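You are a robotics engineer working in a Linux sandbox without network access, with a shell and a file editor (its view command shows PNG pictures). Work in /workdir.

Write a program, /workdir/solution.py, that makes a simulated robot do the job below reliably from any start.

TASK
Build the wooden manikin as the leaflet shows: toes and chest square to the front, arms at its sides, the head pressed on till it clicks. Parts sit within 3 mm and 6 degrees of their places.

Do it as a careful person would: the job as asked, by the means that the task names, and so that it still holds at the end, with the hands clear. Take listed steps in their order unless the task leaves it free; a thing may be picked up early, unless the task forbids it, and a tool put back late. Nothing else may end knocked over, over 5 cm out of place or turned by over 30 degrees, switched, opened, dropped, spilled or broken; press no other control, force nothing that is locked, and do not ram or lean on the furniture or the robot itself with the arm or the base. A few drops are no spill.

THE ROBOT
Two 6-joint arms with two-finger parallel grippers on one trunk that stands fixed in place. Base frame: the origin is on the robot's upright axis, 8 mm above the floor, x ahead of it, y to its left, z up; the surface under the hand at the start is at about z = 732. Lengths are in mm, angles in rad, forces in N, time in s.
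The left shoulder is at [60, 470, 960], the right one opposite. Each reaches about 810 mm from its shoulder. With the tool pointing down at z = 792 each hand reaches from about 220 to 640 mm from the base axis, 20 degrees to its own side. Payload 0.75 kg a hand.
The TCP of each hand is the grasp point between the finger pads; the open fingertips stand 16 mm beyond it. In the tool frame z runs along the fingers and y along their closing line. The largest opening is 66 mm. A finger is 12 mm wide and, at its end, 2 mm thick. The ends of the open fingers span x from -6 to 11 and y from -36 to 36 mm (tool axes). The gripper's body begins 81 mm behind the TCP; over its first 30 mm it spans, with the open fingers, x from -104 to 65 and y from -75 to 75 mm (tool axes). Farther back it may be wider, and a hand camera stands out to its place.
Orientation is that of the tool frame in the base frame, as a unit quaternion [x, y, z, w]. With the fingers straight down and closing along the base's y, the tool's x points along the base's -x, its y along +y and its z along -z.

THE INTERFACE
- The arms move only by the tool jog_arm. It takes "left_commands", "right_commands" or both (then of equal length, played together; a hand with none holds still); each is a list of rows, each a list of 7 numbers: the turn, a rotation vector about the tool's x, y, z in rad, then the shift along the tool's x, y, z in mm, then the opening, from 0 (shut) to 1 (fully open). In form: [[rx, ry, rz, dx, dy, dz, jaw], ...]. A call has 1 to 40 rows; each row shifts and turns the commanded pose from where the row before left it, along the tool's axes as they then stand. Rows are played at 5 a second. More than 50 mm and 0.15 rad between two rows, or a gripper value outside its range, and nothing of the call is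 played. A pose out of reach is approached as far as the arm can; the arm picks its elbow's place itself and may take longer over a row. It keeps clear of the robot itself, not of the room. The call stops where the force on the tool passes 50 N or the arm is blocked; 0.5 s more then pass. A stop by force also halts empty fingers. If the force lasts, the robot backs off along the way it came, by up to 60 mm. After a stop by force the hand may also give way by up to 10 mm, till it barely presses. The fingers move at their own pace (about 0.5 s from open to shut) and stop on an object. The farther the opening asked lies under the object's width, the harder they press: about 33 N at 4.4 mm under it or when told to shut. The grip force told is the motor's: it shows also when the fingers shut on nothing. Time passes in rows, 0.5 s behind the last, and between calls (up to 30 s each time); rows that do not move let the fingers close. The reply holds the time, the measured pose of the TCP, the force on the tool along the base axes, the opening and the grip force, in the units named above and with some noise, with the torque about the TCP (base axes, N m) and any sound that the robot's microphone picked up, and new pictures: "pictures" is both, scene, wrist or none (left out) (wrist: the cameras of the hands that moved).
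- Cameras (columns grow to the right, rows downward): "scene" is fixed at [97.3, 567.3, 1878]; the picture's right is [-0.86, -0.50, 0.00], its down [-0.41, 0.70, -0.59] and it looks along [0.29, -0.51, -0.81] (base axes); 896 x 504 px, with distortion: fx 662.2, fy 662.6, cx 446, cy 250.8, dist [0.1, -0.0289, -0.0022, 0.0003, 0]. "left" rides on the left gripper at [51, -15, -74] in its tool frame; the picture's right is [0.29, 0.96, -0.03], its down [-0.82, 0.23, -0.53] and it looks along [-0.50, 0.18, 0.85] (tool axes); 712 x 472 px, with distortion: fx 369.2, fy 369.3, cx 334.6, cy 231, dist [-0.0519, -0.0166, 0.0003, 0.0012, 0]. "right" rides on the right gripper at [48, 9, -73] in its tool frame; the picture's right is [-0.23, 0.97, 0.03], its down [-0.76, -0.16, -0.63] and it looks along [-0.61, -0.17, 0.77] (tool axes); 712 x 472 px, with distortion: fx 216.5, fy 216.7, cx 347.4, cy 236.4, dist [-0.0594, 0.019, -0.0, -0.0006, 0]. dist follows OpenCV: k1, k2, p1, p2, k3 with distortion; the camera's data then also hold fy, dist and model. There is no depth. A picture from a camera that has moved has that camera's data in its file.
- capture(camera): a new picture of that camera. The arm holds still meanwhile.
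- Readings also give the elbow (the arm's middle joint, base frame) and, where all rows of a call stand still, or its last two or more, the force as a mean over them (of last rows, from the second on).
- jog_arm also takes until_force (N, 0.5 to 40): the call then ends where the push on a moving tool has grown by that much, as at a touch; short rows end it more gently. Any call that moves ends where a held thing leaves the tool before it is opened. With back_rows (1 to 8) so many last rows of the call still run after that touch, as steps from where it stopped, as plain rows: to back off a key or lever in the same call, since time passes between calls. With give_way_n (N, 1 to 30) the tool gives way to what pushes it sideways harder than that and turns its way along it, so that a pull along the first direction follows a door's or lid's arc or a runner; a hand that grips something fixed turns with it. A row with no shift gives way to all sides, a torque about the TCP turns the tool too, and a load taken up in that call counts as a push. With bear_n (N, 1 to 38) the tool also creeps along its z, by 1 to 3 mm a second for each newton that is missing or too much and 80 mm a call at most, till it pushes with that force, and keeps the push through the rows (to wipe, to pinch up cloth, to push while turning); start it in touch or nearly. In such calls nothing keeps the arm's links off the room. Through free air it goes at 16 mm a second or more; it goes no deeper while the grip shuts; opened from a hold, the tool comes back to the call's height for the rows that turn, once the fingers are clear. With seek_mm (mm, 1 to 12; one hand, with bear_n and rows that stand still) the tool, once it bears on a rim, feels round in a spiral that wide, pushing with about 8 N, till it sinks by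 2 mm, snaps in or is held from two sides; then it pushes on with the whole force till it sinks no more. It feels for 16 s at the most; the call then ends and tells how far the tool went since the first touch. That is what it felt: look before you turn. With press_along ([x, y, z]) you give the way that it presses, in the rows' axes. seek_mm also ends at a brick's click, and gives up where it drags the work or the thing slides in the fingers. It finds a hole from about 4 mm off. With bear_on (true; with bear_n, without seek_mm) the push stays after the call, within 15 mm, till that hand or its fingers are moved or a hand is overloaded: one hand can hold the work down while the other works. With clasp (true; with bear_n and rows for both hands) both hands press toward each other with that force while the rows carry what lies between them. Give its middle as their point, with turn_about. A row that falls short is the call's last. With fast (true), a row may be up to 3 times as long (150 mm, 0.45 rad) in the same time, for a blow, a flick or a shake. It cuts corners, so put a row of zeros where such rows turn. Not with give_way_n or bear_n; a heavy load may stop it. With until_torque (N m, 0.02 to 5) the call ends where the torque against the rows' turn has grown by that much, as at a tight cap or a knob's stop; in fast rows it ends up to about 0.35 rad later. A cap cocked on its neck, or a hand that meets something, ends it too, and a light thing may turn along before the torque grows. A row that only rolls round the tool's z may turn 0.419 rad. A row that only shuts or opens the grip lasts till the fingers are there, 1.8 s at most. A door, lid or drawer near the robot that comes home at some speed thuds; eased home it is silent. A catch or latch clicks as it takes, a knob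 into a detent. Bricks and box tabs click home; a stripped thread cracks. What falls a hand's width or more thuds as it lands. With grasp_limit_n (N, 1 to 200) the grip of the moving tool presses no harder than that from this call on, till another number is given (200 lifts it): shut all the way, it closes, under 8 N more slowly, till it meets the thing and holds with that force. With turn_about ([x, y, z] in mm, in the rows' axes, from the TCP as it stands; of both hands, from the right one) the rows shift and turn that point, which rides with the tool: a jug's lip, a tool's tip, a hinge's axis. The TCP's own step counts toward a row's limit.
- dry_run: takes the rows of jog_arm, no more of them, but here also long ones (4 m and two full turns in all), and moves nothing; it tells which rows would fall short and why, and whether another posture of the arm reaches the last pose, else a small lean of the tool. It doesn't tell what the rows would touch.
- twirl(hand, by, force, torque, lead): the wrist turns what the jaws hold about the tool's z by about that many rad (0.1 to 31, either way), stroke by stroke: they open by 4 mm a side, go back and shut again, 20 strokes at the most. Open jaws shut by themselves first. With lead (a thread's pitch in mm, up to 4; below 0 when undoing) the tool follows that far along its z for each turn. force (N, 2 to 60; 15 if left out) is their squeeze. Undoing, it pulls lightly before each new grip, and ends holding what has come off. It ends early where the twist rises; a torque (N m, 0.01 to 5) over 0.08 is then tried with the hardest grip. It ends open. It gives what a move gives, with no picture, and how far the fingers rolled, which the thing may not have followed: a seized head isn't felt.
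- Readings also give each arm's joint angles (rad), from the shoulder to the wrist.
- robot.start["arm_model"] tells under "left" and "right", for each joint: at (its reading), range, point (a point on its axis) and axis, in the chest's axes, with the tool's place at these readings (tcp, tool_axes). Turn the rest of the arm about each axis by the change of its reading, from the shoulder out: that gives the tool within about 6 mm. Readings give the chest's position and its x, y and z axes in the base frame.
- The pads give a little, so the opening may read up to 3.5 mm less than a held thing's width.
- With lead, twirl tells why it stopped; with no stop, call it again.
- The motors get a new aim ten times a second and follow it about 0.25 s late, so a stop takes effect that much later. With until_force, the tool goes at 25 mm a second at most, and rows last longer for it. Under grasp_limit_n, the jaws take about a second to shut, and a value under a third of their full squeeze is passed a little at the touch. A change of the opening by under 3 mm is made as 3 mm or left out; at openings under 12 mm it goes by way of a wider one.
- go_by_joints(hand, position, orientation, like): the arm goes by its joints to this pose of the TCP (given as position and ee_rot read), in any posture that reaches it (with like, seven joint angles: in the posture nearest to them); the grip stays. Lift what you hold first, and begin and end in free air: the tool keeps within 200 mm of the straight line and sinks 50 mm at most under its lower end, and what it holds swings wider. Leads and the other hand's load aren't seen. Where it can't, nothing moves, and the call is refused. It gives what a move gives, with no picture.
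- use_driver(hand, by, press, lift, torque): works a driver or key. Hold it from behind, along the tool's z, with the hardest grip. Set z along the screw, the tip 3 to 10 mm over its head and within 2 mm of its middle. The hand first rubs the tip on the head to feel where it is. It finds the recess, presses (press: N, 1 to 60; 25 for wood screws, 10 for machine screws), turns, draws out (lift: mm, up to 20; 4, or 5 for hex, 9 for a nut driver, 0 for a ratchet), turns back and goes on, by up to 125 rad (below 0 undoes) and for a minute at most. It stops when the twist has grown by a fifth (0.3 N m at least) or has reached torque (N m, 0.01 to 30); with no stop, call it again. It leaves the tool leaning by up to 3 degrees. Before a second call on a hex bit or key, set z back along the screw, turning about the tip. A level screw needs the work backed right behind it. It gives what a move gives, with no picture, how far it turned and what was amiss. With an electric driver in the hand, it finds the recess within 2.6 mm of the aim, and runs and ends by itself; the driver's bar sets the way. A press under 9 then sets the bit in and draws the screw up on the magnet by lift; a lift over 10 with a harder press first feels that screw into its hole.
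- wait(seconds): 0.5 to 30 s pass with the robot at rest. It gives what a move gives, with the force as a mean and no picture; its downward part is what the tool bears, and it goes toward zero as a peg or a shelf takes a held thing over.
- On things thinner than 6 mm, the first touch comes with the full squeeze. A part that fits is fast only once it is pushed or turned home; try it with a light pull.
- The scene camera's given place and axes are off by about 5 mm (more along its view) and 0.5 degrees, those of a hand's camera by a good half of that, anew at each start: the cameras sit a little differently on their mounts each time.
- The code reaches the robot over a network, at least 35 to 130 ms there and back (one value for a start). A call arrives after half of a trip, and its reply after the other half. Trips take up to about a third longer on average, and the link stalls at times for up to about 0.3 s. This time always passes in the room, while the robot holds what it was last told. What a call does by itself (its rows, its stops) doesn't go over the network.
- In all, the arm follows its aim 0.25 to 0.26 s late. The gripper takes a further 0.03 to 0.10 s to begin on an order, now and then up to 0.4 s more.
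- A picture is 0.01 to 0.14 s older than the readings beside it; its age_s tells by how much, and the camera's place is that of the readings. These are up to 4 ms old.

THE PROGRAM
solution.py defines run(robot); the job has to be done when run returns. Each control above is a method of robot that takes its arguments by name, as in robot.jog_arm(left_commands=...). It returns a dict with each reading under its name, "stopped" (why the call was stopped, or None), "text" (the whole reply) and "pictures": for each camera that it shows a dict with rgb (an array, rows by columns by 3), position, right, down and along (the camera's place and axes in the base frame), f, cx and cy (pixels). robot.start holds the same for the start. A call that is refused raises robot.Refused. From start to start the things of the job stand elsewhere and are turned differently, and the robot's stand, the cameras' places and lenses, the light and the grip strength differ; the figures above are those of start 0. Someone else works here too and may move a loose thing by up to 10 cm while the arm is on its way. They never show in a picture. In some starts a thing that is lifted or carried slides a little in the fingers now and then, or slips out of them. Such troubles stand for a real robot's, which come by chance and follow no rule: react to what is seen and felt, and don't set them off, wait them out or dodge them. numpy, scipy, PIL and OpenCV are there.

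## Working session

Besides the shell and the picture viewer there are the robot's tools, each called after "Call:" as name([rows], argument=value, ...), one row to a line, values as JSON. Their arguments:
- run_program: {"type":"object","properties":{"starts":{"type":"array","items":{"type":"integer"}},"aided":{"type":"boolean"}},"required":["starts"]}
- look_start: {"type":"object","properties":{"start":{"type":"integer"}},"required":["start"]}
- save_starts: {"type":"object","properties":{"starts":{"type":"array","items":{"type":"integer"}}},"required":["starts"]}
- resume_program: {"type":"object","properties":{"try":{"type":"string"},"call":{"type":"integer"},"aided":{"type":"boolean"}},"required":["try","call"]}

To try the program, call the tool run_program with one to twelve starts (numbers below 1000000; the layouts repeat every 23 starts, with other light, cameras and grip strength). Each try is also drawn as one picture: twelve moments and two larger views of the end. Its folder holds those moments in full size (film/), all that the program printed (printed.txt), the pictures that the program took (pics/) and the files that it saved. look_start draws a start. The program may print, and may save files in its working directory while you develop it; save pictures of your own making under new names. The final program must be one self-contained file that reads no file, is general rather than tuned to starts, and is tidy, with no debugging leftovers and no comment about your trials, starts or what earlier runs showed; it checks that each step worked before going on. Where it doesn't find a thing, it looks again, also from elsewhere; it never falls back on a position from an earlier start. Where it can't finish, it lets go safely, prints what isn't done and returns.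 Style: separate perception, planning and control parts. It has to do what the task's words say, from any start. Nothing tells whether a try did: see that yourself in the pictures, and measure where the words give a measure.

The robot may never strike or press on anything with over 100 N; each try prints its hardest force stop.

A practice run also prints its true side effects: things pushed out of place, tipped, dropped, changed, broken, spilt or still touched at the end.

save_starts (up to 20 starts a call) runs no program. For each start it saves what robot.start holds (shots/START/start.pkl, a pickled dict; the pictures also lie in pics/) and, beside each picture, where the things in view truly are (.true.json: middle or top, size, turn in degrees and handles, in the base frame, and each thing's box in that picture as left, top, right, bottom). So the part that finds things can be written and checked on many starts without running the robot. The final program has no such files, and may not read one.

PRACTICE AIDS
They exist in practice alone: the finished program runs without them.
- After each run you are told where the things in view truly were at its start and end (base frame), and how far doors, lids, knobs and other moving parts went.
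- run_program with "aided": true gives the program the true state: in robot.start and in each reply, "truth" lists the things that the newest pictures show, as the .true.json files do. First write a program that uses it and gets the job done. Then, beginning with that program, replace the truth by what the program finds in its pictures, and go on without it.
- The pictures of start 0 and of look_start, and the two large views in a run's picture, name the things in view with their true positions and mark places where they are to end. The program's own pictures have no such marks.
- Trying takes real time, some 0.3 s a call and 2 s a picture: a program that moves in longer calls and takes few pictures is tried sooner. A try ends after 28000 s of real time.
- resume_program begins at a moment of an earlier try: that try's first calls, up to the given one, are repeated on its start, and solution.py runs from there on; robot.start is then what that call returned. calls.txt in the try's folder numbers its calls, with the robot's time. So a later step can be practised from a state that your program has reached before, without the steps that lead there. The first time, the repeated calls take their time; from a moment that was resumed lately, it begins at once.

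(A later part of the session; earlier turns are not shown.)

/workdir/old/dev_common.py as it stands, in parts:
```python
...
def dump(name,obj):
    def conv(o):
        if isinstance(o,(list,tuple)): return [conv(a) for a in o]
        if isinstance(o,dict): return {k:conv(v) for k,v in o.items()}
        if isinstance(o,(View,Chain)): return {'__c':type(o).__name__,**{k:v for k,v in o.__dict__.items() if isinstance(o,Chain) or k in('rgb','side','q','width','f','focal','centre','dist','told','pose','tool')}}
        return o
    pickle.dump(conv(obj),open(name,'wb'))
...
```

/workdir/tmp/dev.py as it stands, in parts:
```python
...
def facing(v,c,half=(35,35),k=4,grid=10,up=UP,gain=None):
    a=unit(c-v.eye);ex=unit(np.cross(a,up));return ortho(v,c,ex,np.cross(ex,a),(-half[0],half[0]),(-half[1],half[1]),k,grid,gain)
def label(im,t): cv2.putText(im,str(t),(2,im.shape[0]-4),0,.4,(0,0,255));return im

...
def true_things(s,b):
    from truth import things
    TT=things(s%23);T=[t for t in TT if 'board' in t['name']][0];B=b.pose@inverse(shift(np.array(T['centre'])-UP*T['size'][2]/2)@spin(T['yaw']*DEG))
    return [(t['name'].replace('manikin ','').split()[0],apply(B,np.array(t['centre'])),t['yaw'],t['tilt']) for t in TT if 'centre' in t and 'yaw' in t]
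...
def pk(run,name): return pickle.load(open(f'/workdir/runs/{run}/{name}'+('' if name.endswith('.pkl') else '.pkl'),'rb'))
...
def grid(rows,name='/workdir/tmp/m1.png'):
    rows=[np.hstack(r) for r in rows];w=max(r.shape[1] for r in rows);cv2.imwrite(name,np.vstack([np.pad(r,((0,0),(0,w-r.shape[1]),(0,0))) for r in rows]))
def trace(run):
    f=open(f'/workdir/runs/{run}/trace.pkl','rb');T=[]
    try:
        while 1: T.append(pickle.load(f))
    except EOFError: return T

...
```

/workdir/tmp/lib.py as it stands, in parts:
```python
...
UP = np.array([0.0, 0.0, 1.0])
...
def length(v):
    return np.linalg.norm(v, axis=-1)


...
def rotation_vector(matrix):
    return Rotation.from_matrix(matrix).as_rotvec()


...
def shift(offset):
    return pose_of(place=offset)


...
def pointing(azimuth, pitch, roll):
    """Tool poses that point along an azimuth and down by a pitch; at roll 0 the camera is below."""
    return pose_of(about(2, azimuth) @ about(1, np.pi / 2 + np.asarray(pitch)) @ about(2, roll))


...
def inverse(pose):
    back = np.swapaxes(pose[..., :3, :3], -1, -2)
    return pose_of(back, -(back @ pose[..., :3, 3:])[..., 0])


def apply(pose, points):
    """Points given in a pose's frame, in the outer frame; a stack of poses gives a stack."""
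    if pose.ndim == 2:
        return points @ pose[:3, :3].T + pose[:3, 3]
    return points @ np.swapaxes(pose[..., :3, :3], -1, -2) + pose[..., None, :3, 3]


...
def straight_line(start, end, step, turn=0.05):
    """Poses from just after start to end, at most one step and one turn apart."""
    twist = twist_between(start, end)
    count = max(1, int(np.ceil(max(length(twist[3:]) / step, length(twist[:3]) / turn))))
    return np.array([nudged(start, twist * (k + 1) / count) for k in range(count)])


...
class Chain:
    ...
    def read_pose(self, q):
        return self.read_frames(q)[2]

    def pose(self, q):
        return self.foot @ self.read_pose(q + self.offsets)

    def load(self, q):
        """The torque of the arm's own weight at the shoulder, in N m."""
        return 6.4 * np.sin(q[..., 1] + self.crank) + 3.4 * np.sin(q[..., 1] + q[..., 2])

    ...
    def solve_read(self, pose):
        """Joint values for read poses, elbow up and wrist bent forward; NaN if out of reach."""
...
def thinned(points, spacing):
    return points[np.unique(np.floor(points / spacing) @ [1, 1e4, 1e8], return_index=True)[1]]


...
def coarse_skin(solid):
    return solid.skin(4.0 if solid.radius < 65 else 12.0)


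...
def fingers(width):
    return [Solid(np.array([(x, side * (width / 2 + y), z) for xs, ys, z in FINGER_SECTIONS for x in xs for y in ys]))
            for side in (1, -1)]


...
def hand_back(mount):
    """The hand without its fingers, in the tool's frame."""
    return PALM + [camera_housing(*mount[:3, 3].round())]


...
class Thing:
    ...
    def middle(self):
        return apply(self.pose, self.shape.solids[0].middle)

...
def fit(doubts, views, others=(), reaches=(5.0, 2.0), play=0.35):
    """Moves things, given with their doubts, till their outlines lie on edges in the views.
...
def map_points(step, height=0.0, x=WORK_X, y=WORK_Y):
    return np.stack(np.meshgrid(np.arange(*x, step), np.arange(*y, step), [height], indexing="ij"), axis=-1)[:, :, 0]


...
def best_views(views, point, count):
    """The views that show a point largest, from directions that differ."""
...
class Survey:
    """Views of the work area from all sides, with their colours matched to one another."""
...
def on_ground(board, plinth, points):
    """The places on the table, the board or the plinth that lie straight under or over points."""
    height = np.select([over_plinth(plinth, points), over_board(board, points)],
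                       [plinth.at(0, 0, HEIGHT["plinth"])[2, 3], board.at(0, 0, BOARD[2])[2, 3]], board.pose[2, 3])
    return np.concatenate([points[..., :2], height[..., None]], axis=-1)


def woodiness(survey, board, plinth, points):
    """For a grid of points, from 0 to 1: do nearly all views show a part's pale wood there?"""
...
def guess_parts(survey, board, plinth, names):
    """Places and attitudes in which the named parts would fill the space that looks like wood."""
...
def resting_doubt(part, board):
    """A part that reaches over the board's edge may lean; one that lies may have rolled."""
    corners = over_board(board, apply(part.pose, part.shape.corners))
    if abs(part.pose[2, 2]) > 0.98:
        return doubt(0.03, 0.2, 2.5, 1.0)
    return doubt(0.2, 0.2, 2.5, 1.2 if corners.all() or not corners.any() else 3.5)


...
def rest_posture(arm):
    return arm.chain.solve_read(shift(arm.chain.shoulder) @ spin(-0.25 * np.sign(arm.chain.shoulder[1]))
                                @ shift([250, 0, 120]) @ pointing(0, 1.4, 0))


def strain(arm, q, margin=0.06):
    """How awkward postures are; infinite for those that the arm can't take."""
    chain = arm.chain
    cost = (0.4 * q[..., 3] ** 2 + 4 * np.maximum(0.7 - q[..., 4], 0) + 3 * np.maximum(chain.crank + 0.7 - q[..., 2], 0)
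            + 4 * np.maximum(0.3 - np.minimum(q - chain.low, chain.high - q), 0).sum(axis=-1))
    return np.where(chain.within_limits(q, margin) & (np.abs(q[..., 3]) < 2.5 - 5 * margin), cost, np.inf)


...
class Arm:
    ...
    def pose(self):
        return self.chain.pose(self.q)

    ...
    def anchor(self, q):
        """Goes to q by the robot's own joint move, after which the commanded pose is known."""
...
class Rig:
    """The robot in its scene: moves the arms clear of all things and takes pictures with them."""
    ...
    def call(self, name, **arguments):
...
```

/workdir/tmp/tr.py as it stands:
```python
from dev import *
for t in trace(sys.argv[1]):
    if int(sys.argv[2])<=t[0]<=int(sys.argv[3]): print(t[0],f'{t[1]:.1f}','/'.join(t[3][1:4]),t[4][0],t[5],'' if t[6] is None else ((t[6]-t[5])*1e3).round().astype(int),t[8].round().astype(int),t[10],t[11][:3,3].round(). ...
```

View /workdir/tmp/m1.png

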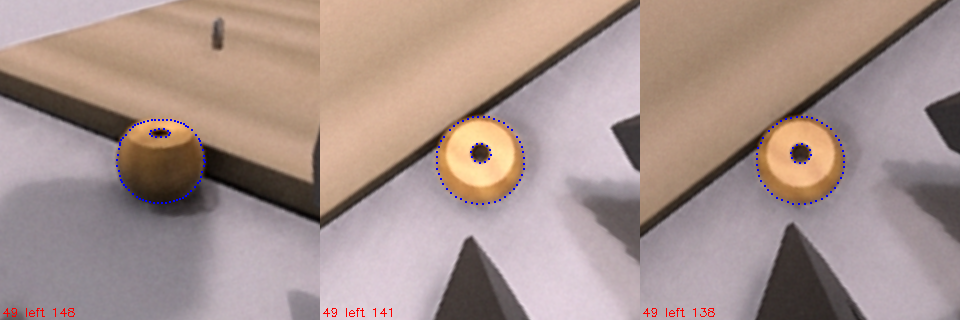

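```bash
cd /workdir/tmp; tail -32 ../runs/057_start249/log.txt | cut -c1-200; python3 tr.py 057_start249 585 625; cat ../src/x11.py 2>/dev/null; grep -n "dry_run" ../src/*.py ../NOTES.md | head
```

```text
 536   fit 50 locate_on_seat lrr plinth s0.81 n380 r[0.  0.  0.4] d[ 0.2 -0.1 -0.1]
 536   fit 51 locate_on_seat lrr hip s0.77 n468 r[-0.  -0.2 -0.5] d[ 0.6  0.1 -0. ] plinth s0.82 n379 r[-0.1  0.   0. ] d[ 0.1 -0.1 -0.1]
 536  measured h26.6 a3.6 turn-23.5 tilt0.6 rise 16.12
 543  aimed h26.4 a0.2 turn-0.5 tilt0.8
 553   fit 52 locate_held lrr hip s0.72 n378 r[0.  0.  0.2] d[ 0.2  0.1 -0.1]
 553   fit 53 locate_on_seat lrr plinth s0.71 n337 r[ 0.   0.  -0.2] d[ 0.2  0.5 -0. ]
 553   fit 54 locate_on_seat lrr hip s0.74 n377 r[ 0.  -0.   0.1] d[ 0.1  0.  -0.1] plinth s0.71 n339 r[-0.1  0.1 -0. ] d[ 0.  -0.1  0.1]
 553  measured h26.1 a0.6 turn0.0 tilt0.8 rise 16.12
 564  aimed h17.2 a0.2 turn0.2 tilt0.7
 567  lowered False h16.1 a2.2 turn-0.0 tilt0.7 [-0.1  0.4  2.2]
 577   fit 55 locate_held lrr hip s0.71 n452 r[ 0.3 -0.7  0. ] d[0.3 0.1 0.2]
 577   fit 56 locate_on_seat lrr plinth s0.80 n420 r[ 0.   0.  -0.3] d[-0.4  0.3  0. ]
 577   fit 57 locate_on_seat lrr hip s0.71 n452 r[0.  0.2 0.5] d[-0.1  0.2 -0.2] plinth s0.81 n415 r[-0.1  0.1  0. ] d[-0.  -0.1  0.1]
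 577  measured h15.9 a2.3 turn0.9 tilt0.8 rise 16.12
 588   fit 58 locate_held lrr hip s0.73 n458 r[-0.  -0.2 -0.3] d[ 0.  -0.2  0.2]
 588   fit 59 locate_on_seat lrr plinth s0.75 n390 r[0. 0. 0.] d[ 0.1  0.  -0.2]
 588   fit 60 locate_on_seat lrr hip s0.73 n458 r[-0.  0.  0.] d[0.1 0.1 0.1] plinth s0.75 n392 r[-0.1  0.2  0. ] d[-0.  -0.  -0.1]
 588  measured h28.6 a3.1 turn0.1 tilt1.5 rise 16.12
 598  aimed h17.8 a0.3 turn0.5 tilt0.5
 605  lowered True h6.4 a0.4 turn0.0 tilt0.1 [  3.6 -11.7  -0.9]
 607   fit 61 has_slipped l hip s0.81 n149 r[ 0.4 -0.4 -0.6] d[-0.   0.3  0. ]
 609  lowered True h0.4 a1.1 turn0.0 tilt0.0 [-1.9  4.2  3.4]
 621   fit 62 locate_on_seat lrr plinth s0.84 n413 r[ 0.   0.  -1.2] d[ 0.5 -0.7  0.1]
 621   fit 63 locate_on_seat lrr hip s0.67 n525 r[ 0.2 -0.1  0.8] d[-0.2  0.2 -0.1] plinth s0.84 n415 r[ 0.1  0.  -0. ] d[ 0.1 -0.1  0. ]
 621 PLACED hip 0 h0.2 a0.3 turn2.1 tilt0.2 1283s 
 621 CHECKPOINT 1110.90 1283s cpu 146s
 621 TROUBLE the left arm finds no free way fetch rest go find_route
 622 TROUBLE the left arm finds no free way take_stock rest go find_route
 623 TROUBLE the left arm finds no free way take_stock rest go find_route
 624 TROUBLE the left arm finds no free way take_stock rest go find_route
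 625 TROUBLE the left arm finds no free way take_stock rest go find_route
 626 END 1290s
585 1058.4 look_at/watch/measure_held l [-1.27  1.05  0.41  0.68  1.8  -1.72] [  0 -46 -18   5   7   6] [  4 -11   0] 29.2 [343 -40 935]
587 1066.2 follow/travel/go r [ 0.26 -0.48  1.97  0.    1.48  0.  ] [ -4   9 -20   3  -2  -1] [-3 -1 -2] 66.0 [ 304 -409 1083]
588 1067.0 rest/watch/measure_held r [ 0.25 -0.48  1.97  0.    1.48 -0.  ]  [-4 -1 -2] 66.0 [ 304 -410 1083]
589 1069.0 follow/slide/lead_to l [-1.27  1.07  0.43  0.66  1.79 -1.71] [  3 -19   2  -3  -4   0] [ 0 -1  1] 29.2 [343 -37 920]
590 1069.9 follow/settle/lead_to l [-1.27  1.08  0.37  0.67  1.82 -1.7 ] [  2 -27  23   5 -12  -9] [ 1 -2  1] 29.2 [343 -38 928]
591 1070.7 follow/settle/lead_to l [-1.27  1.08  0.38  0.67  1.82 -1.7 ] [  2 -20  16   8  -5  -5] [-1  2  0] 29.2 [343 -38 927]
592 1071.7 follow/settle/lead_to l [-1.27  1.08  0.41  0.67  1.8  -1.71] [  2 -13 -20   8  12   8] [ 0 -2  1] 29.2 [343 -37 921]
593 1072.5 follow/settle/lead_to l [-1.27  1.08  0.39  0.67  1.81 -1.7 ] [  2 -12 -23   6   8   4] [-2  8 -2] 29.2 [343 -37 923]
594 1073.2 follow/settle/lead_to l [-1.27  1.1   0.34  0.67  1.84 -1.68] [  3 -27  24   3 -15 -10] [-3  9 -1] 29.2 [343 -38 929]
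595 1074.1 follow/settle/lead_to l [-1.27  1.1   0.35  0.67  1.83 -1.69] [  2 -15   6   7  -3  -1] [ 0 -1  0] 29.2 [343 -38 927]
596 1075.0 follow/settle/lead_to l [-1.27  1.1   0.35  0.67  1.83 -1.69] [  2 -12   2   7   2   3] [-1  3  1] 29.2 [344 -38 927]
597 1075.7 follow/settle/lead_to l [-1.27  1.1   0.36  0.67  1.83 -1.68] [  2  -9 -12   6   3   1] [-1  5  0] 29.2 [343 -36 924]
598 1076.7 follow/settle/lead_to l [-1.27  1.11  0.34  0.67  1.84 -1.68] [  2 -17  -1   5  -2  -4] [-1  5  0] 29.2 [343 -38 925]
599 1077.9 follow/slide/lower l [-1.26  1.08  0.41  0.66  1.79 -1.71] [  0 -78  49   0 -22 -16] [  4 -12   0] 29.2 [344 -39 923]
600 1079.1 follow/slide/lower l [-1.27  1.05  0.47  0.66  1.77 -1.73] [ -2 -51  -5   5  -2  -3] [  4 -12   0] 29.2 [343 -37 921]
601 1080.3 follow/slide/lower l [-1.27  1.05  0.48  0.66  1.76 -1.75] [ -2  -1 -26   4   7  10] [ 0 -1  2] 29.2 [343 -38 919]
602 1081.3 follow/slide/lower l [-1.26  1.05  0.48  0.65  1.76 -1.75] [ -1  -4 -15   6   3   8] [-1  5  0] 29.2 [343 -37 915]
603 1082.5 follow/slide/lower l [-1.26  1.05  0.5   0.65  1.74 -1.75] [ -4 -52  -6  10   2   1] [  5 -14   0] 29.2 [343 -37 912]
604 1083.5 follow/slide/lower l [-1.26  1.05  0.48  0.66  1.75 -1.74] [ -5 -12   3  11  -5  -6] [-1  3  1] 29.2 [343 -38 913]
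605 1084.7 follow/slide/lower l [-1.27  1.05  0.49  0.66  1.75 -1.75] [ -3 -60  13   5 -13  -7] [  4 -12  -1] 29.2 [343 -37 913]
606 1085.8 has_slipped/thread/put l [-1.27  1.05  0.49  0.66  1.75 -1.75] [ -3 -60  13   5 -13  -7] [  4 -11  -1] 29.2 [343 -37 913]
608 1087.3 follow/slide/lower l [-1.26  1.04  0.51  0.65  1.74 -1.76] [ -4 -50   7   0  -9  -4] [ 1  2 -2] 29.2 [343 -37 912]
609 1088.7 follow/slide/lower l [-1.27  1.06  0.49  0.66  1.75 -1.75] [ -4 -22  33   2 -20 -13] [-2  4  3] 29.2 [344 -38 907]
610 1089.9 set_jaw/let_go/set_down l [-1.27  1.06  0.49  0.66  1.74 -1.75] [ -2 -21  28   2 -14 -12] [ 0 -1  2] 41.2 [343 -39 906]
611 1094.1 follow/slide/let_go l [-1.32  1.07  0.33  0.67  1.84 -1.71] [ -2 -75  50  -2 -28 -20] [ 0  3 -1] 41.2 [317 -53 949]
612 1095.1 watch/deliver/fetch l [-1.32  1.07  0.33  0.67  1.84 -1.71] [ -2 -75  50  -2 -28 -20] [ 0  2 -3] 41.2 [317 -53 949]
614 1099.8 follow/travel/go r [ 0.57  0.77  1.18  0.94  1.53 -1.97] [  3  -7 -11   7   1  -5] [-6 -5  0] 66.0 [393 -69 911]
615 1100.9 look_at/watch/deliver l [-1.32  1.07  0.33  0.67  1.84 -1.71] [ -1 -75  50  -2 -28 -20] [ 0  0 -2] 41.2 [317 -53 949]
617 1103.5 follow/travel/go r [ 0.67  0.99  0.61  0.73  1.82 -2.88] [  4 -11 -11   0   4   0] [-8 -6 -1] 66.0 [400 -41 926]
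618 1104.6 look_at/watch/deliver l [-1.32  1.07  0.33  0.67  1.84 -1.71] [ -1 -75  50  -2 -28 -20] [ 0  0 -2] 41.2 [317 -53 949]
620 1110.1 follow/travel/go r [ 0.26 -0.47  1.97 -0.    1.47  0.  ] [ -8 -22   1  -1  -3   1] [4 2 2] 66.0 [ 307 -409 1082]
621 1110.9 rest/watch/deliver r [ 0.25 -0.47  1.97 -0.    1.47  0.  ]  [ 0  0 -1] 66.0 [ 307 -409 1082]
622 1113.4 work/run/run l [-1.32  1.07  0.33  0.67  1.84 -1.71] [ -1 -75  50  -2 -28 -20] [ 0  0 -2] 41.2 [317 -53 949]
623 1115.7 work/run/run l [-1.32  1.07  0.33  0.67  1.84 -1.71] [ -1 -75  50  -2 -28 -20] [ 0  0 -2] 41.2 [317 -53 950]
624 1118.0 work/run/run l [-1.32  1.07  0.33  0.67  1.84 -1.71] [ -1 -75  50  -2 -28 -20] [ 0  0 -2] 41.2 [317 -53 950]
625 1120.3 work/run/run l [-1.32  1.07  0.33  0.67  1.84 -1.71] [ -1 -75  50  -2 -28 -20] [ 0  0 -2] 41.2 [317 -53 950]
```

```bash
cd /workdir; cat build.sh; cat src/20_shapes.py | sed -n 95,164p; cat > src/x11.py <<'EOF'
import pickle
np.set_printoptions(precision=2,suppress=True,linewidth=170)
def run(robot):
    rig=Rig(robot);a=rig.arms[0]
    for arm in rig.arms: arm.anchor(rest_posture(arm))
    T=[];f=open('/workdir/runs/057_start250/trace.pkl','rb')
    try:
        while 1: T.append(pickle.load(f))
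    except EOFError: pass
    T={t[0]:t for t in T}
    def rows(poses):
        out=[];c=a.command
        for p in poses:
            s=inverse(c)@p;out.append([*rotation_vector(s[:3,:3]).tolist(),*s[:3,3].tolist(),a.jaw]);c=p
        return out
    for n in (517,520,521,524):
        r=robot.dry_run(left_commands=rows([a.chain.read_pose(T[n][6])]));print(n,list(r),r['text'][:600])
    r=robot.dry_run(left_commands=rows(a.chain.read_pose(np.linspace(a.q,T[524][6],20)[1:])));print(r['text'][:900])
    a.anchor(T[517][5]-[0,.1,0,0,0,0])
    for n in (517,520,521):
        r=rig.call('jog_arm',left_commands=rows(straight_line(a.command,a.chain.read_pose(T[n][6]),20)),pictures='scene');a.command=a.chain.read_pose(T[n][6])
        print(n,a.q,[k for k in r if k not in robot.start],r['stopped'],[l for l in r['text'].splitlines() if not l.startswith(('left_','right_','chest'))])
EOF
./build.sh src/x11.py
```

```text
#!/bin/bash
# build.sh [extra files...]  -> solution.py ; also lib.py without extras
cd /workdir; cat src/[0-9]*.py > tmp/lib.py; cat src/[0-9]*.py "$@" > solution.py; python3 -c "import ast;ast.parse(open('/workdir/solution.py').read())"
        rays = unit(points - eye)
        across = np.cross(along, rays)
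        keep, across = length(across) > 0.3, unit(across)
        probes = np.concatenate([rim[:, 0] + 0.5 * unit(rim[:, 2] + rim[:, 3]) + 4 * rays[:len(rim)], marks[:, 0] + 0.3 * UP])
        for solid in self.solids:
            keep &= ~solid.hides(eye, probes, 0.0)
        return points[keep], across[keep]


def thinned(points, spacing):
    return points[np.unique(np.floor(points / spacing) @ [1, 1e4, 1e8], return_index=True)[1]]


@functools.lru_cache(maxsize=256)
def coarse_skin(solid):
    return solid.skin(4.0 if solid.radius < 65 else 12.0)


def block(x, y, z):
    return Solid(np.array(list(itertools.product(x, y, z)), float))


def turned(profile, x=0.0, y=0.0, oval=1.0, sides=24):
    """The convex pieces of a lathe-turned body, from its radii at rising heights."""
    heights, radii = np.array(list(profile.items()), float).T
    rings = np.stack([x + oval * np.outer(radii, np.cos(full_turn(sides))),
                      y + np.outer(radii, np.sin(full_turn(sides))), np.outer(heights, np.ones(sides))], axis=-1)
    waists = 1 + np.flatnonzero(np.diff(np.diff(radii) / np.diff(heights)) > 1e-6)
    return [Solid(rings[low:high + 1].reshape(-1, 3)) for low, high in itertools.pairwise([0, *waists, len(rings)])]


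def loop(corners, count):
    """Marks along a closed line, so many to each of its sides."""
    corners = np.array(corners, float)
    sides = np.roll(corners, -1, axis=0) - corners
    return np.concatenate([np.stack([corners + (k + 0.5) / count * sides, unit(sides)], axis=1) for k in range(count)])


FULL_OPENING = 66.0
PAD = np.array([4.0, 0.0, 8.0])      # the point between the fingers at which things are held
FINGER_SECTIONS = [((-1.5, 9.5), (0, 2), 15.5), ((-16, 18), (1, 19), -20), ((-23, 28), (1.3, 24), -34),
                   ((-28, 29), (2, 26), -48), ((-22, 22), (2, 25), -73)]
PALM = [block((-27, 24), (-76, 76), (-100, -72)), block((-115, -30), (-25, 25), (-142, -90)),
        block((-38, 20), (-34, 34), (-140, -85)), block((-38, 38), (-38, 38), (-232, -136))]
LINK = [block((-45, 45), (-45, 45), (z, z + 120)) for z in (-50, 70, 190)]


@functools.lru_cache(maxsize=None)
def fingers(width):
    return [Solid(np.array([(x, side * (width / 2 + y), z) for xs, ys, z in FINGER_SECTIONS for x in xs for y in ys]))
            for side in (1, -1)]


def between_fingers(points):
    """Which points, given in the tool's frame, closing fingers would meet."""
    spans, _, heights = (np.array(column[::-1]) for column in zip(*FINGER_SECTIONS))
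    low, high = (np.interp(points[:, 2], heights, edge) for edge in spans.T)
    return (points[:, 0] > low) & (points[:, 0] < high) & (points[:, 2] < heights[-1])


@functools.lru_cache(maxsize=None)
def camera_housing(x, y, z):
    return block((20, x + 16), (y - 14, y + 14), (z - 24, z + 6))


def hand_back(mount):
    """The hand without its fingers, in the tool's frame."""
    return PALM + [camera_housing(*mount[:3, 3].round())]
```

Call:
run_program(starts=[250])

```text
start 250: the program ran to its end; ended at 8 s after 11 calls; force stops 0; side effects: none; picture: runs/058_start250/film.png
truly, at the start (base frame, mm): manikin plinth middle [448.0, -10.0, 832.0], turned -103.0 degrees; manikin shin middle [491.0, 79.0, 785.0], turned -5.0 degrees; manikin thigh middle [501.0, 230.0, 786.0], turned 1.0 degrees; manikin shin middle [321.0, -81.0, 754.0], turned -6.0 degrees; manikin thigh middle [545.0, -247.0, 786.0], turned -38.0 degrees; hip block middle [385.0, 234.0, 812.0], turned -164.0 degrees; waist ball middle [355.0, 154.0, 754.0], turned -128.0 degrees; chest block middle [613.0, -182.0, 781.0], turned -92.0 degrees; manikin arm middle [600.0, 202.0, 825.0], turned -93.0 degrees; manikin arm middle [560.0, -203.0, 825.0], turned -93.0 degrees; manikin head middle [525.0, -191.0, 767.0], turned 32.0 degrees; manikin board middle [497.0, -10.0, 816.0], turned -93.0 degrees
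truly, at the end (base frame, mm): manikin plinth middle [448.0, -10.0, 832.0], turned -103.0 degrees; manikin shin middle [491.0, 79.0, 785.0], turned -5.0 degrees; manikin thigh middle [501.0, 230.0, 786.0], turned 1.0 degrees; manikin shin middle [321.0, -81.0, 754.0], turned -6.0 degrees; manikin thigh middle [545.0, -247.0, 786.0], turned -38.0 degrees; hip block middle [385.0, 234.0, 812.0], turned -164.0 degrees; waist ball middle [355.0, 154.0, 754.0], turned -128.0 degrees; chest block middle [613.0, -182.0, 781.0], turned -92.0 degrees; manikin arm middle [600.0, 202.0, 825.0], turned -93.0 degrees; manikin arm middle [560.0, -203.0, 825.0], turned -93.0 degrees; manikin head middle [525.0, -191.0, 767.0], turned 32.0 degrees; manikin board middle [497.0, -10.0, 816.0], turned -93.0 degrees; folded teal t-shirt middle [682.0, 410.0, 776.0]; folded teal t-shirt middle [687.0, 413.0, 796.0]; folded teal t-shirt middle [691.0, 409.0, 756.0]
517 ['stopped', 'text', 'every row is in reach', 'pictures'] every row is in reach
520 ['stopped', 'text', 'left hand would fall short', 'pictures'] left hand would fall short: row 1 (row 1: the arm would meet the robot's body; short by 10.0 mm and 0.07 rad; no clear posture reaches the last pose from here; it does with the tool turned by [-0.157, 0.175, -0.105] rad about the base axes)
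521 ['stopped', 'text', 'every row is in reach', 'pictures'] every row is in reach
524 ['stopped', 'text', 'every row is in reach', 'pictures'] every row is in reach
every row is in reach
517 [-1.1   0.36  2.11  0.98  0.55  1.15] ["left joints allow a turn about the tool's z of"] None ['time_s: 6.4', "left joints allow a turn about the tool's z of: [1.92, -4.189]"]
520 [-1.09  0.41  2.1   0.99  0.55  1.15] ['left hand out of reach, approached as far as the arm can', "left joints allow a turn about the tool's z of"] None ['time_s: 7.4', "left hand out of reach, approached as far as the arm can: row 2 (row 2: the arm would meet the robot's body; short by 11.0 mm and 0.017 rad)", "left joints allow a turn about the tool's z of: [1.92, -4.189]"]
521 [-1.09  0.41  2.1   0.99  0.55  1.15] ['left hand out of reach, approached as far as the arm can', "left joints allow a turn about the tool's z of"] None ['time_s: 8.2', "left hand out of reach, approached as far as the arm can: row 1 (row 1: the arm would meet the robot's body; short by 14.0 mm and 0.0 rad)", "left joints allow a turn about the tool's z of: [1.92, -4.189]"]
```

```bash
cd /workdir; ls runs/058_start250 runs/058_start250/pics
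```

```text
runs/058_start250:
calls.txt
film
film.png
pics
printed.txt
solution.py

runs/058_start250/pics:
000_left.json
000_left.png
000_right.json
000_right.png
000_scene.json
000_scene.png
010_scene.json
010_scene.png
011_scene.json
011_scene.png
012_scene.json
012_scene.png
```

View /workdir/runs/058_start250/film.png

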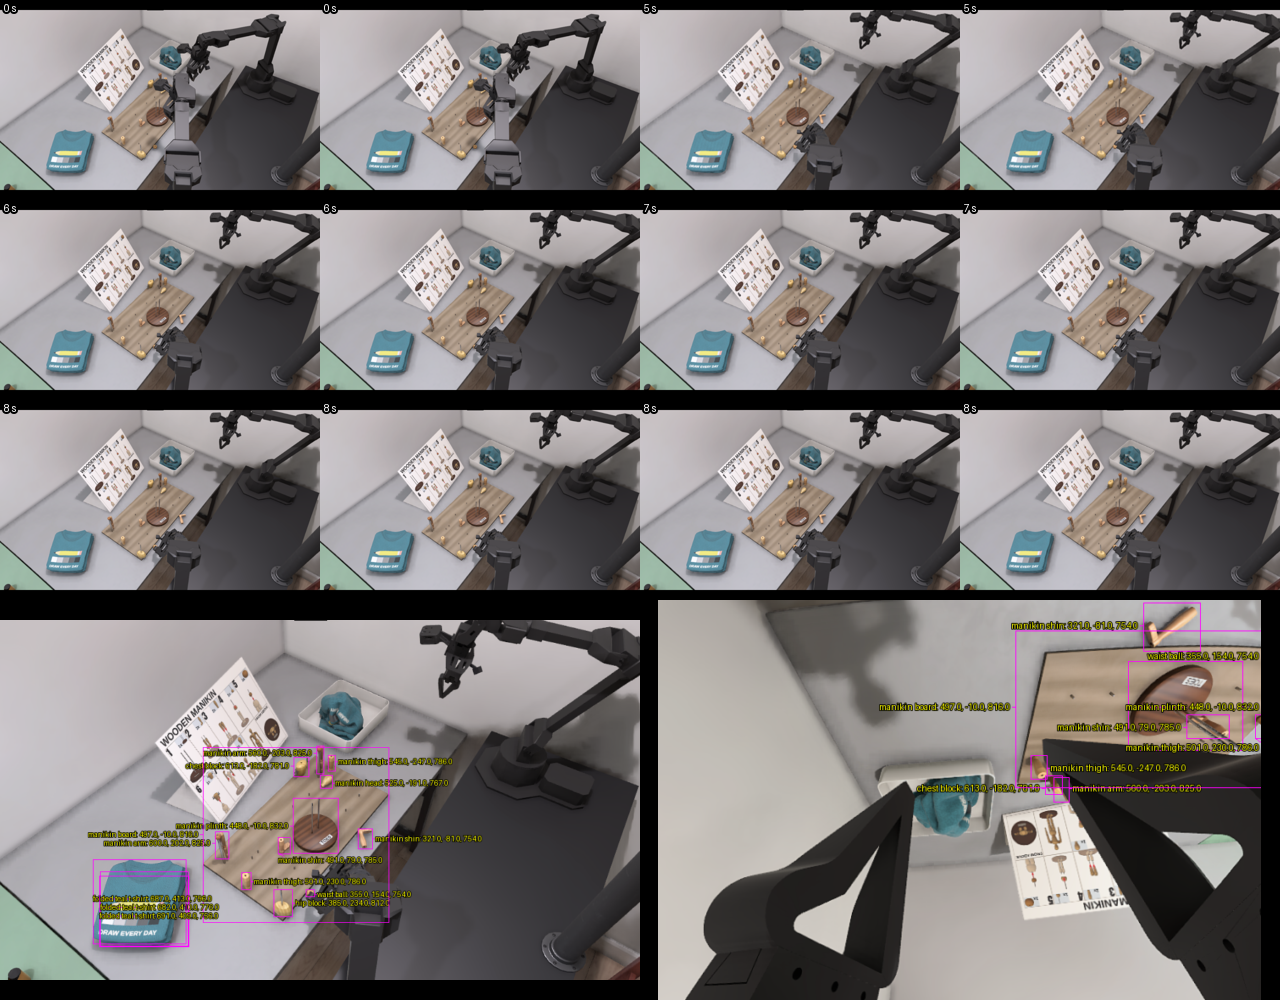

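```bash
cd /workdir; cat > src/x11.py <<'EOF'
import pickle
def run(robot):
    rig=Rig(robot);out=[];ch=np.random.default_rng(1)
    for arm in rig.arms: arm.anchor(rest_posture(arm))
    for a in rig.arms:
        n=60000
        P=shift(ch.uniform([150,-500,750],[420,500,1000],(n,3)))@pointing(ch.uniform(-2,2,n),ch.uniform(0,1.57,n),ch.uniform(-3.14,3.14,n))
        q=a.chain.solve_read(P);ok=strain(a,q)<6;P,q=P[ok],q[ok]
        C=apply(P,np.concatenate([s.corners for s in fingers(66)+hand_back(a.mount)]))
        mx=C[...,0].min(1);ok=(mx>100)&(mx<200)&(C[...,2].min(1)>740)
        for p,qq in list(zip(P[ok],q[ok]))[:250]:
            s=inverse(a.command)@p
            r=robot.dry_run(**{a.side+'_commands':[[*rotation_vector(s[:3,:3]).tolist(),*s[:3,3].tolist(),1.0]]})
            out.append((a.side,qq,p,a.mount,r['text']))
    pickle.dump(out,open('dry.pkl','wb'))
EOF
./build.sh src/x11.py
```

```text
(no output)
```

Call:
run_program(starts=[250])

```text
start 250: the program ran to its end; ended at 45 s after 502 calls; force stops 0; side effects: none; picture: runs/059_start250/film.png
truly, at the start (base frame, mm): manikin plinth middle [448.0, -10.0, 832.0], turned -103.0 degrees; manikin shin middle [491.0, 79.0, 785.0], turned -5.0 degrees; manikin thigh middle [501.0, 230.0, 786.0], turned 1.0 degrees; manikin shin middle [321.0, -81.0, 754.0], turned -6.0 degrees; manikin thigh middle [545.0, -247.0, 786.0], turned -38.0 degrees; hip block middle [385.0, 234.0, 812.0], turned -164.0 degrees; waist ball middle [355.0, 154.0, 754.0], turned -128.0 degrees; chest block middle [613.0, -182.0, 781.0], turned -92.0 degrees; manikin arm middle [600.0, 202.0, 825.0], turned -93.0 degrees; manikin arm middle [560.0, -203.0, 825.0], turned -93.0 degrees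; manikin head middle [525.0, -191.0, 767.0], turned 32.0 degrees; manikin board middle [497.0, -10.0, 816.0], turned -93.0 degrees
truly, at the end (base frame, mm): manikin plinth middle [448.0, -10.0, 832.0], turned -103.0 degrees; manikin shin middle [491.0, 79.0, 785.0], turned -5.0 degrees; manikin thigh middle [501.0, 230.0, 786.0], turned 1.0 degrees; manikin shin middle [321.0, -81.0, 754.0], turned -6.0 degrees; manikin thigh middle [545.0, -247.0, 786.0], turned -38.0 degrees; hip block middle [385.0, 234.0, 812.0], turned -164.0 degrees; waist ball middle [355.0, 154.0, 754.0], turned -128.0 degrees; chest block middle [613.0, -182.0, 781.0], turned -92.0 degrees; manikin arm middle [600.0, 202.0, 825.0], turned -93.0 degrees; manikin arm middle [560.0, -203.0, 825.0], turned -93.0 degrees; manikin head middle [525.0, -191.0, 767.0], turned 32.0 degrees
```

```bash
cd /workdir/tmp; cat > d1.py <<'EOF'
from dev import *
import re
D=pk('059_start250','dry')
print(Counter(re.sub(r'[-\d.]+','#',d[4])[:150] for d in D).most_common(12))
bad=np.array(["robot's body" in d[4] and 'no clear posture' in d[4] for d in D]);good=np.array(['every row' in d[4] for d in D])
S=[np.concatenate([apply(d[2],coarse_skin(s)) for s in fingers(66)+hand_back(d[3])]) for d in D]
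res=[]
for x in range(120,200,4):
  for top in range(800,900,4):
    for bot in (0,760,790,810):
      if bot>=top: continue
      hit=np.array([((s[:,0]<x)&(s[:,2]<top)&(s[:,2]>bot)).any() for s in [s[s[:,0]<200][::3] for s in S]]) if 0 else None
      res.append((x,top,bot))
S=[thinned(s[s[:,0]<205],3) for s in S]
o=[]
for x,top,bot in res:
    hit=np.array([((s[:,0]<x)&(s[:,2]<top)&(s[:,2]>bot)).any() for s in S])
    o.append(((bad&~hit).sum(),(good&hit).sum(),x,top,bot))
o=np.array(o);print(bad.sum(),good.sum());print(o[np.argsort(o[:,0]+o[:,1])[:8]]);print(o[np.argsort(10*o[:,0]+o[:,1])[:8]])
im=np.full((900,1200,3),255,np.uint8)
for s,g in zip(S,good):
    if g:
        for p in s: cv2.circle(im,(int((p[0]-90)*3),int((1040-p[2])*3)),1,(0,160,0));
        for p in s[s[:,2]<850]: cv2.circle(im,(int((p[0]-90)*3+400),int(450-p[1]*.8)),1,(0,160,0))
for s,g in zip(S,bad):
    if g:
        p=s[np.argmin(np.maximum(s[:,0]-160,s[:,2]-845))];cv2.circle(im,(int((p[0]-90)*3),int((1040-p[2])*3)),3,(0,0,255),-1);cv2.circle(im,(int((p[0]-90)*3+400),int(450-p[1]*.8)),3,(0,0,255),-1)
cv2.imwrite('m1.png',im[:,:800])
EOF
python3 d1.py
```

```text
[('every row is in reach', 362), ('right hand would fall short: row # (row #: joint # at its end (# is at the shoulder); short by # mm and # rad; another posture of the arm reaches the ', 38), ('left hand would fall short: row # (row #: joint # at its end (# is at the shoulder); short by # mm and # rad; another posture of the arm reaches the l', 32), ("left hand would fall short: row # (row #: the arm would meet the robot's body; short by # mm and # rad; no clear posture reaches the last pose from he", 29), ("right hand would fall short: row # (row #: the arm would meet the robot's body; short by # mm and # rad; no clear posture reaches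 the last pose from h", 24), ('left hand would fall short: row # (row #: joint # at its end (# is at the shoulder); short by # mm and # rad; no clear posture reaches the last pose f', 4), ('right hand would fall short: row # (row #: joint # at its end (# is at the shoulder); short by # mm and # rad; no clear posture reaches the last pose ', 4), ("left hand would fall short: row # (row #: the arm can't take that pose from this posture; short by # mm and # rad; another posture of the arm reaches ", 3), ("right hand would fall short: row # (row #: the arm can't take that pose from this posture; short by # mm and # rad; another posture of the arm reaches", 3), ("left hand would fall short: row # (row #: the arm would meet the robot's body; short by # mm and # rad; another posture of the arm reaches the last po", 1)]
53 362
[[  8   2 172 832 760]
 [  8   2 172 832   0]
 [  8   2 172 828   0]
 [  8   2 172 828 760]
 [  4   6 176 832 760]
 [  4   6 176 832   0]
 [  5   5 176 828   0]
 [  5   5 176 828 760]]
[[  4   6 176 832   0]
 [  4   6 176 832 760]
 [  4   8 180 828   0]
 [  4   8 180 828 790]
 [  4   8 180 828 760]
 [  4  11 184 828 790]
 [  4  11 180 832 790]
 [  4  11 180 832 760]]
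```

View /workdir/tmp/m1.png

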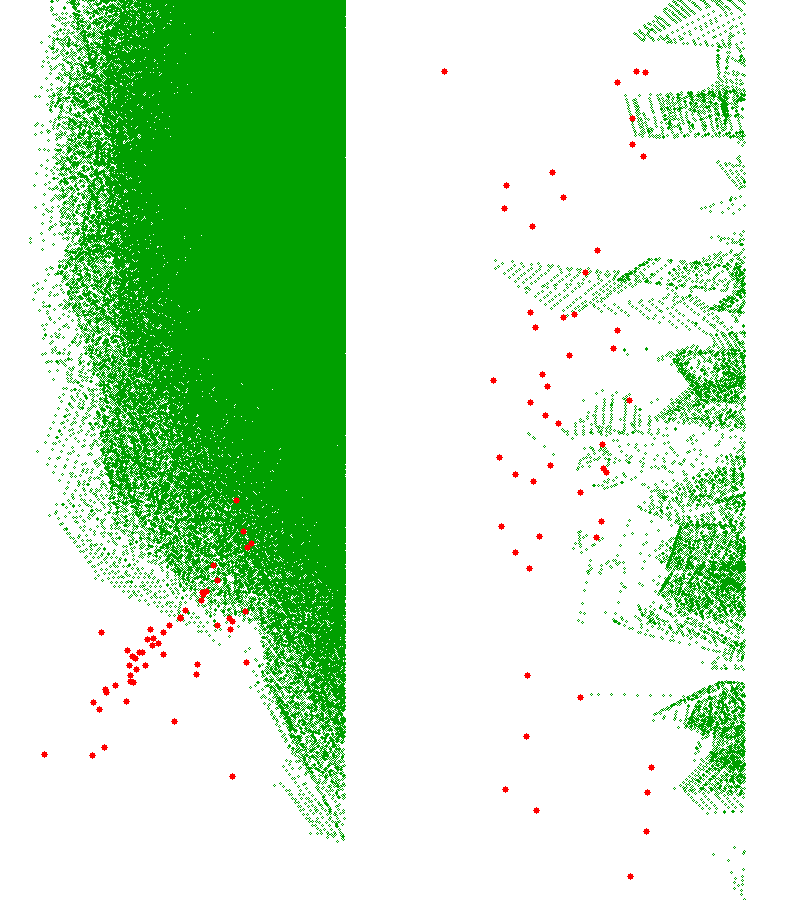

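```bash
cd /workdir/tmp; grep -v " fit \|push" ../runs/057_start252/log.txt | grep "FOUND\|TROUBLE" | cut -c1-170; cat > d2.py <<'EOF'
from dev import *
job,V=pk('057_start252',sys.argv[1]);sc=job.scene;S=Survey(V)
T=[t for t in true_things(252,sc.board) if t[0]=='chest'];print(T,sc.board.scale)
c=T[0][1];print(apply(inverse(sc.board.pose),c))
B=best_views(V,c,12);print(len(V),[(v.side[0],round(length(v.eye-c))) for v in B])
G=guess_parts(S,sc.board,sc.plinth,['chest'])
for g in G:
    if length(g.middle-c)<60:
        s=g.support;m=g.middle.round();fit({g:resting_doubt(g,sc.board)},best_views(V,g.middle,8),[sc.board,sc.plinth]);print(m,round(s,2),g.pose[:3,2],round(g.support,2))
pts=on_ground(sc.board,sc.plinth,map_points(1.0,0,(c[0]-100,c[0]+100),(c[1]-100,c[1]+100)))
W=[cv2.resize(cv2.cvtColor((255*woodiness(S,sc.board,sc.plinth,pts+UP*z)).astype(np.uint8),8),(200,200)) for z in (6,16,26)]
I=[label(facing(v,c,(50,50),2,0),v.side) for v in B]
grid([r for r in (I[:6],I[6:],W) if r])
EOF
python3 d2.py survey180
```

```text
  94 FOUND thigh0.70 waist0.63 thigh0.68 shin0.68 hip0.72 arm0.57 arm0.55
 180 FOUND thigh0.72 waist0.69 thigh0.70 shin0.72 hip0.75 arm0.56 arm0.57 head0.49 shin0.51
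 187 TROUBLE the shin is no longer where it was fetch grasp reach
 244 FOUND thigh0.70 waist0.64 thigh0.68 shin0.73 hip0.76 arm0.61 arm0.57 head0.60 shin0.69
 674 TROUBLE the chest is not found fetch
 731 FOUND arm0.57 arm0.62 head0.59
 731 TROUBLE the chest is not found fetch
 785 FOUND arm0.60 arm0.56 head0.52
 785 TROUBLE the chest is not found fetch
 842 FOUND arm0.58 arm0.57 head0.56
 842 TROUBLE the chest is not found fetch
 896 FOUND arm0.60 head0.56 arm0.53
 896 TROUBLE the chest is not found fetch
[('chest', array([ 435.64, -394.52,  756.13]), -1.0, 83)] 0.9460622822605615
[259.41   6.63  11.5 ]
30 [('r', 321), ('l', 446), ('r', 447), ('r', 441), ('l', 524), ('l', 471), ('l', 955), ('l', 841), ('l', 597), ('l', 573), ('l', 950), ('l', 796)]
[ 434. -429.  756.] 0.62 [ 0.77 -0.62  0.16] 0.23
[ 431. -433.  756.] 0.61 [0.95 0.21 0.21] 0.26
[ 439. -415.  769.] 0.61 [-0.76  0.15  0.63] 0.24
[ 438. -424.  769.] 0.61 [-0.42  0.69  0.59] 0.27
[ 435. -430.  767.] 0.6 [ 0.01 -0.   -1.  ] 0.28
[ 435. -417.  767.] 0.6 [-0.02  0.09  1.  ] 0.24
```

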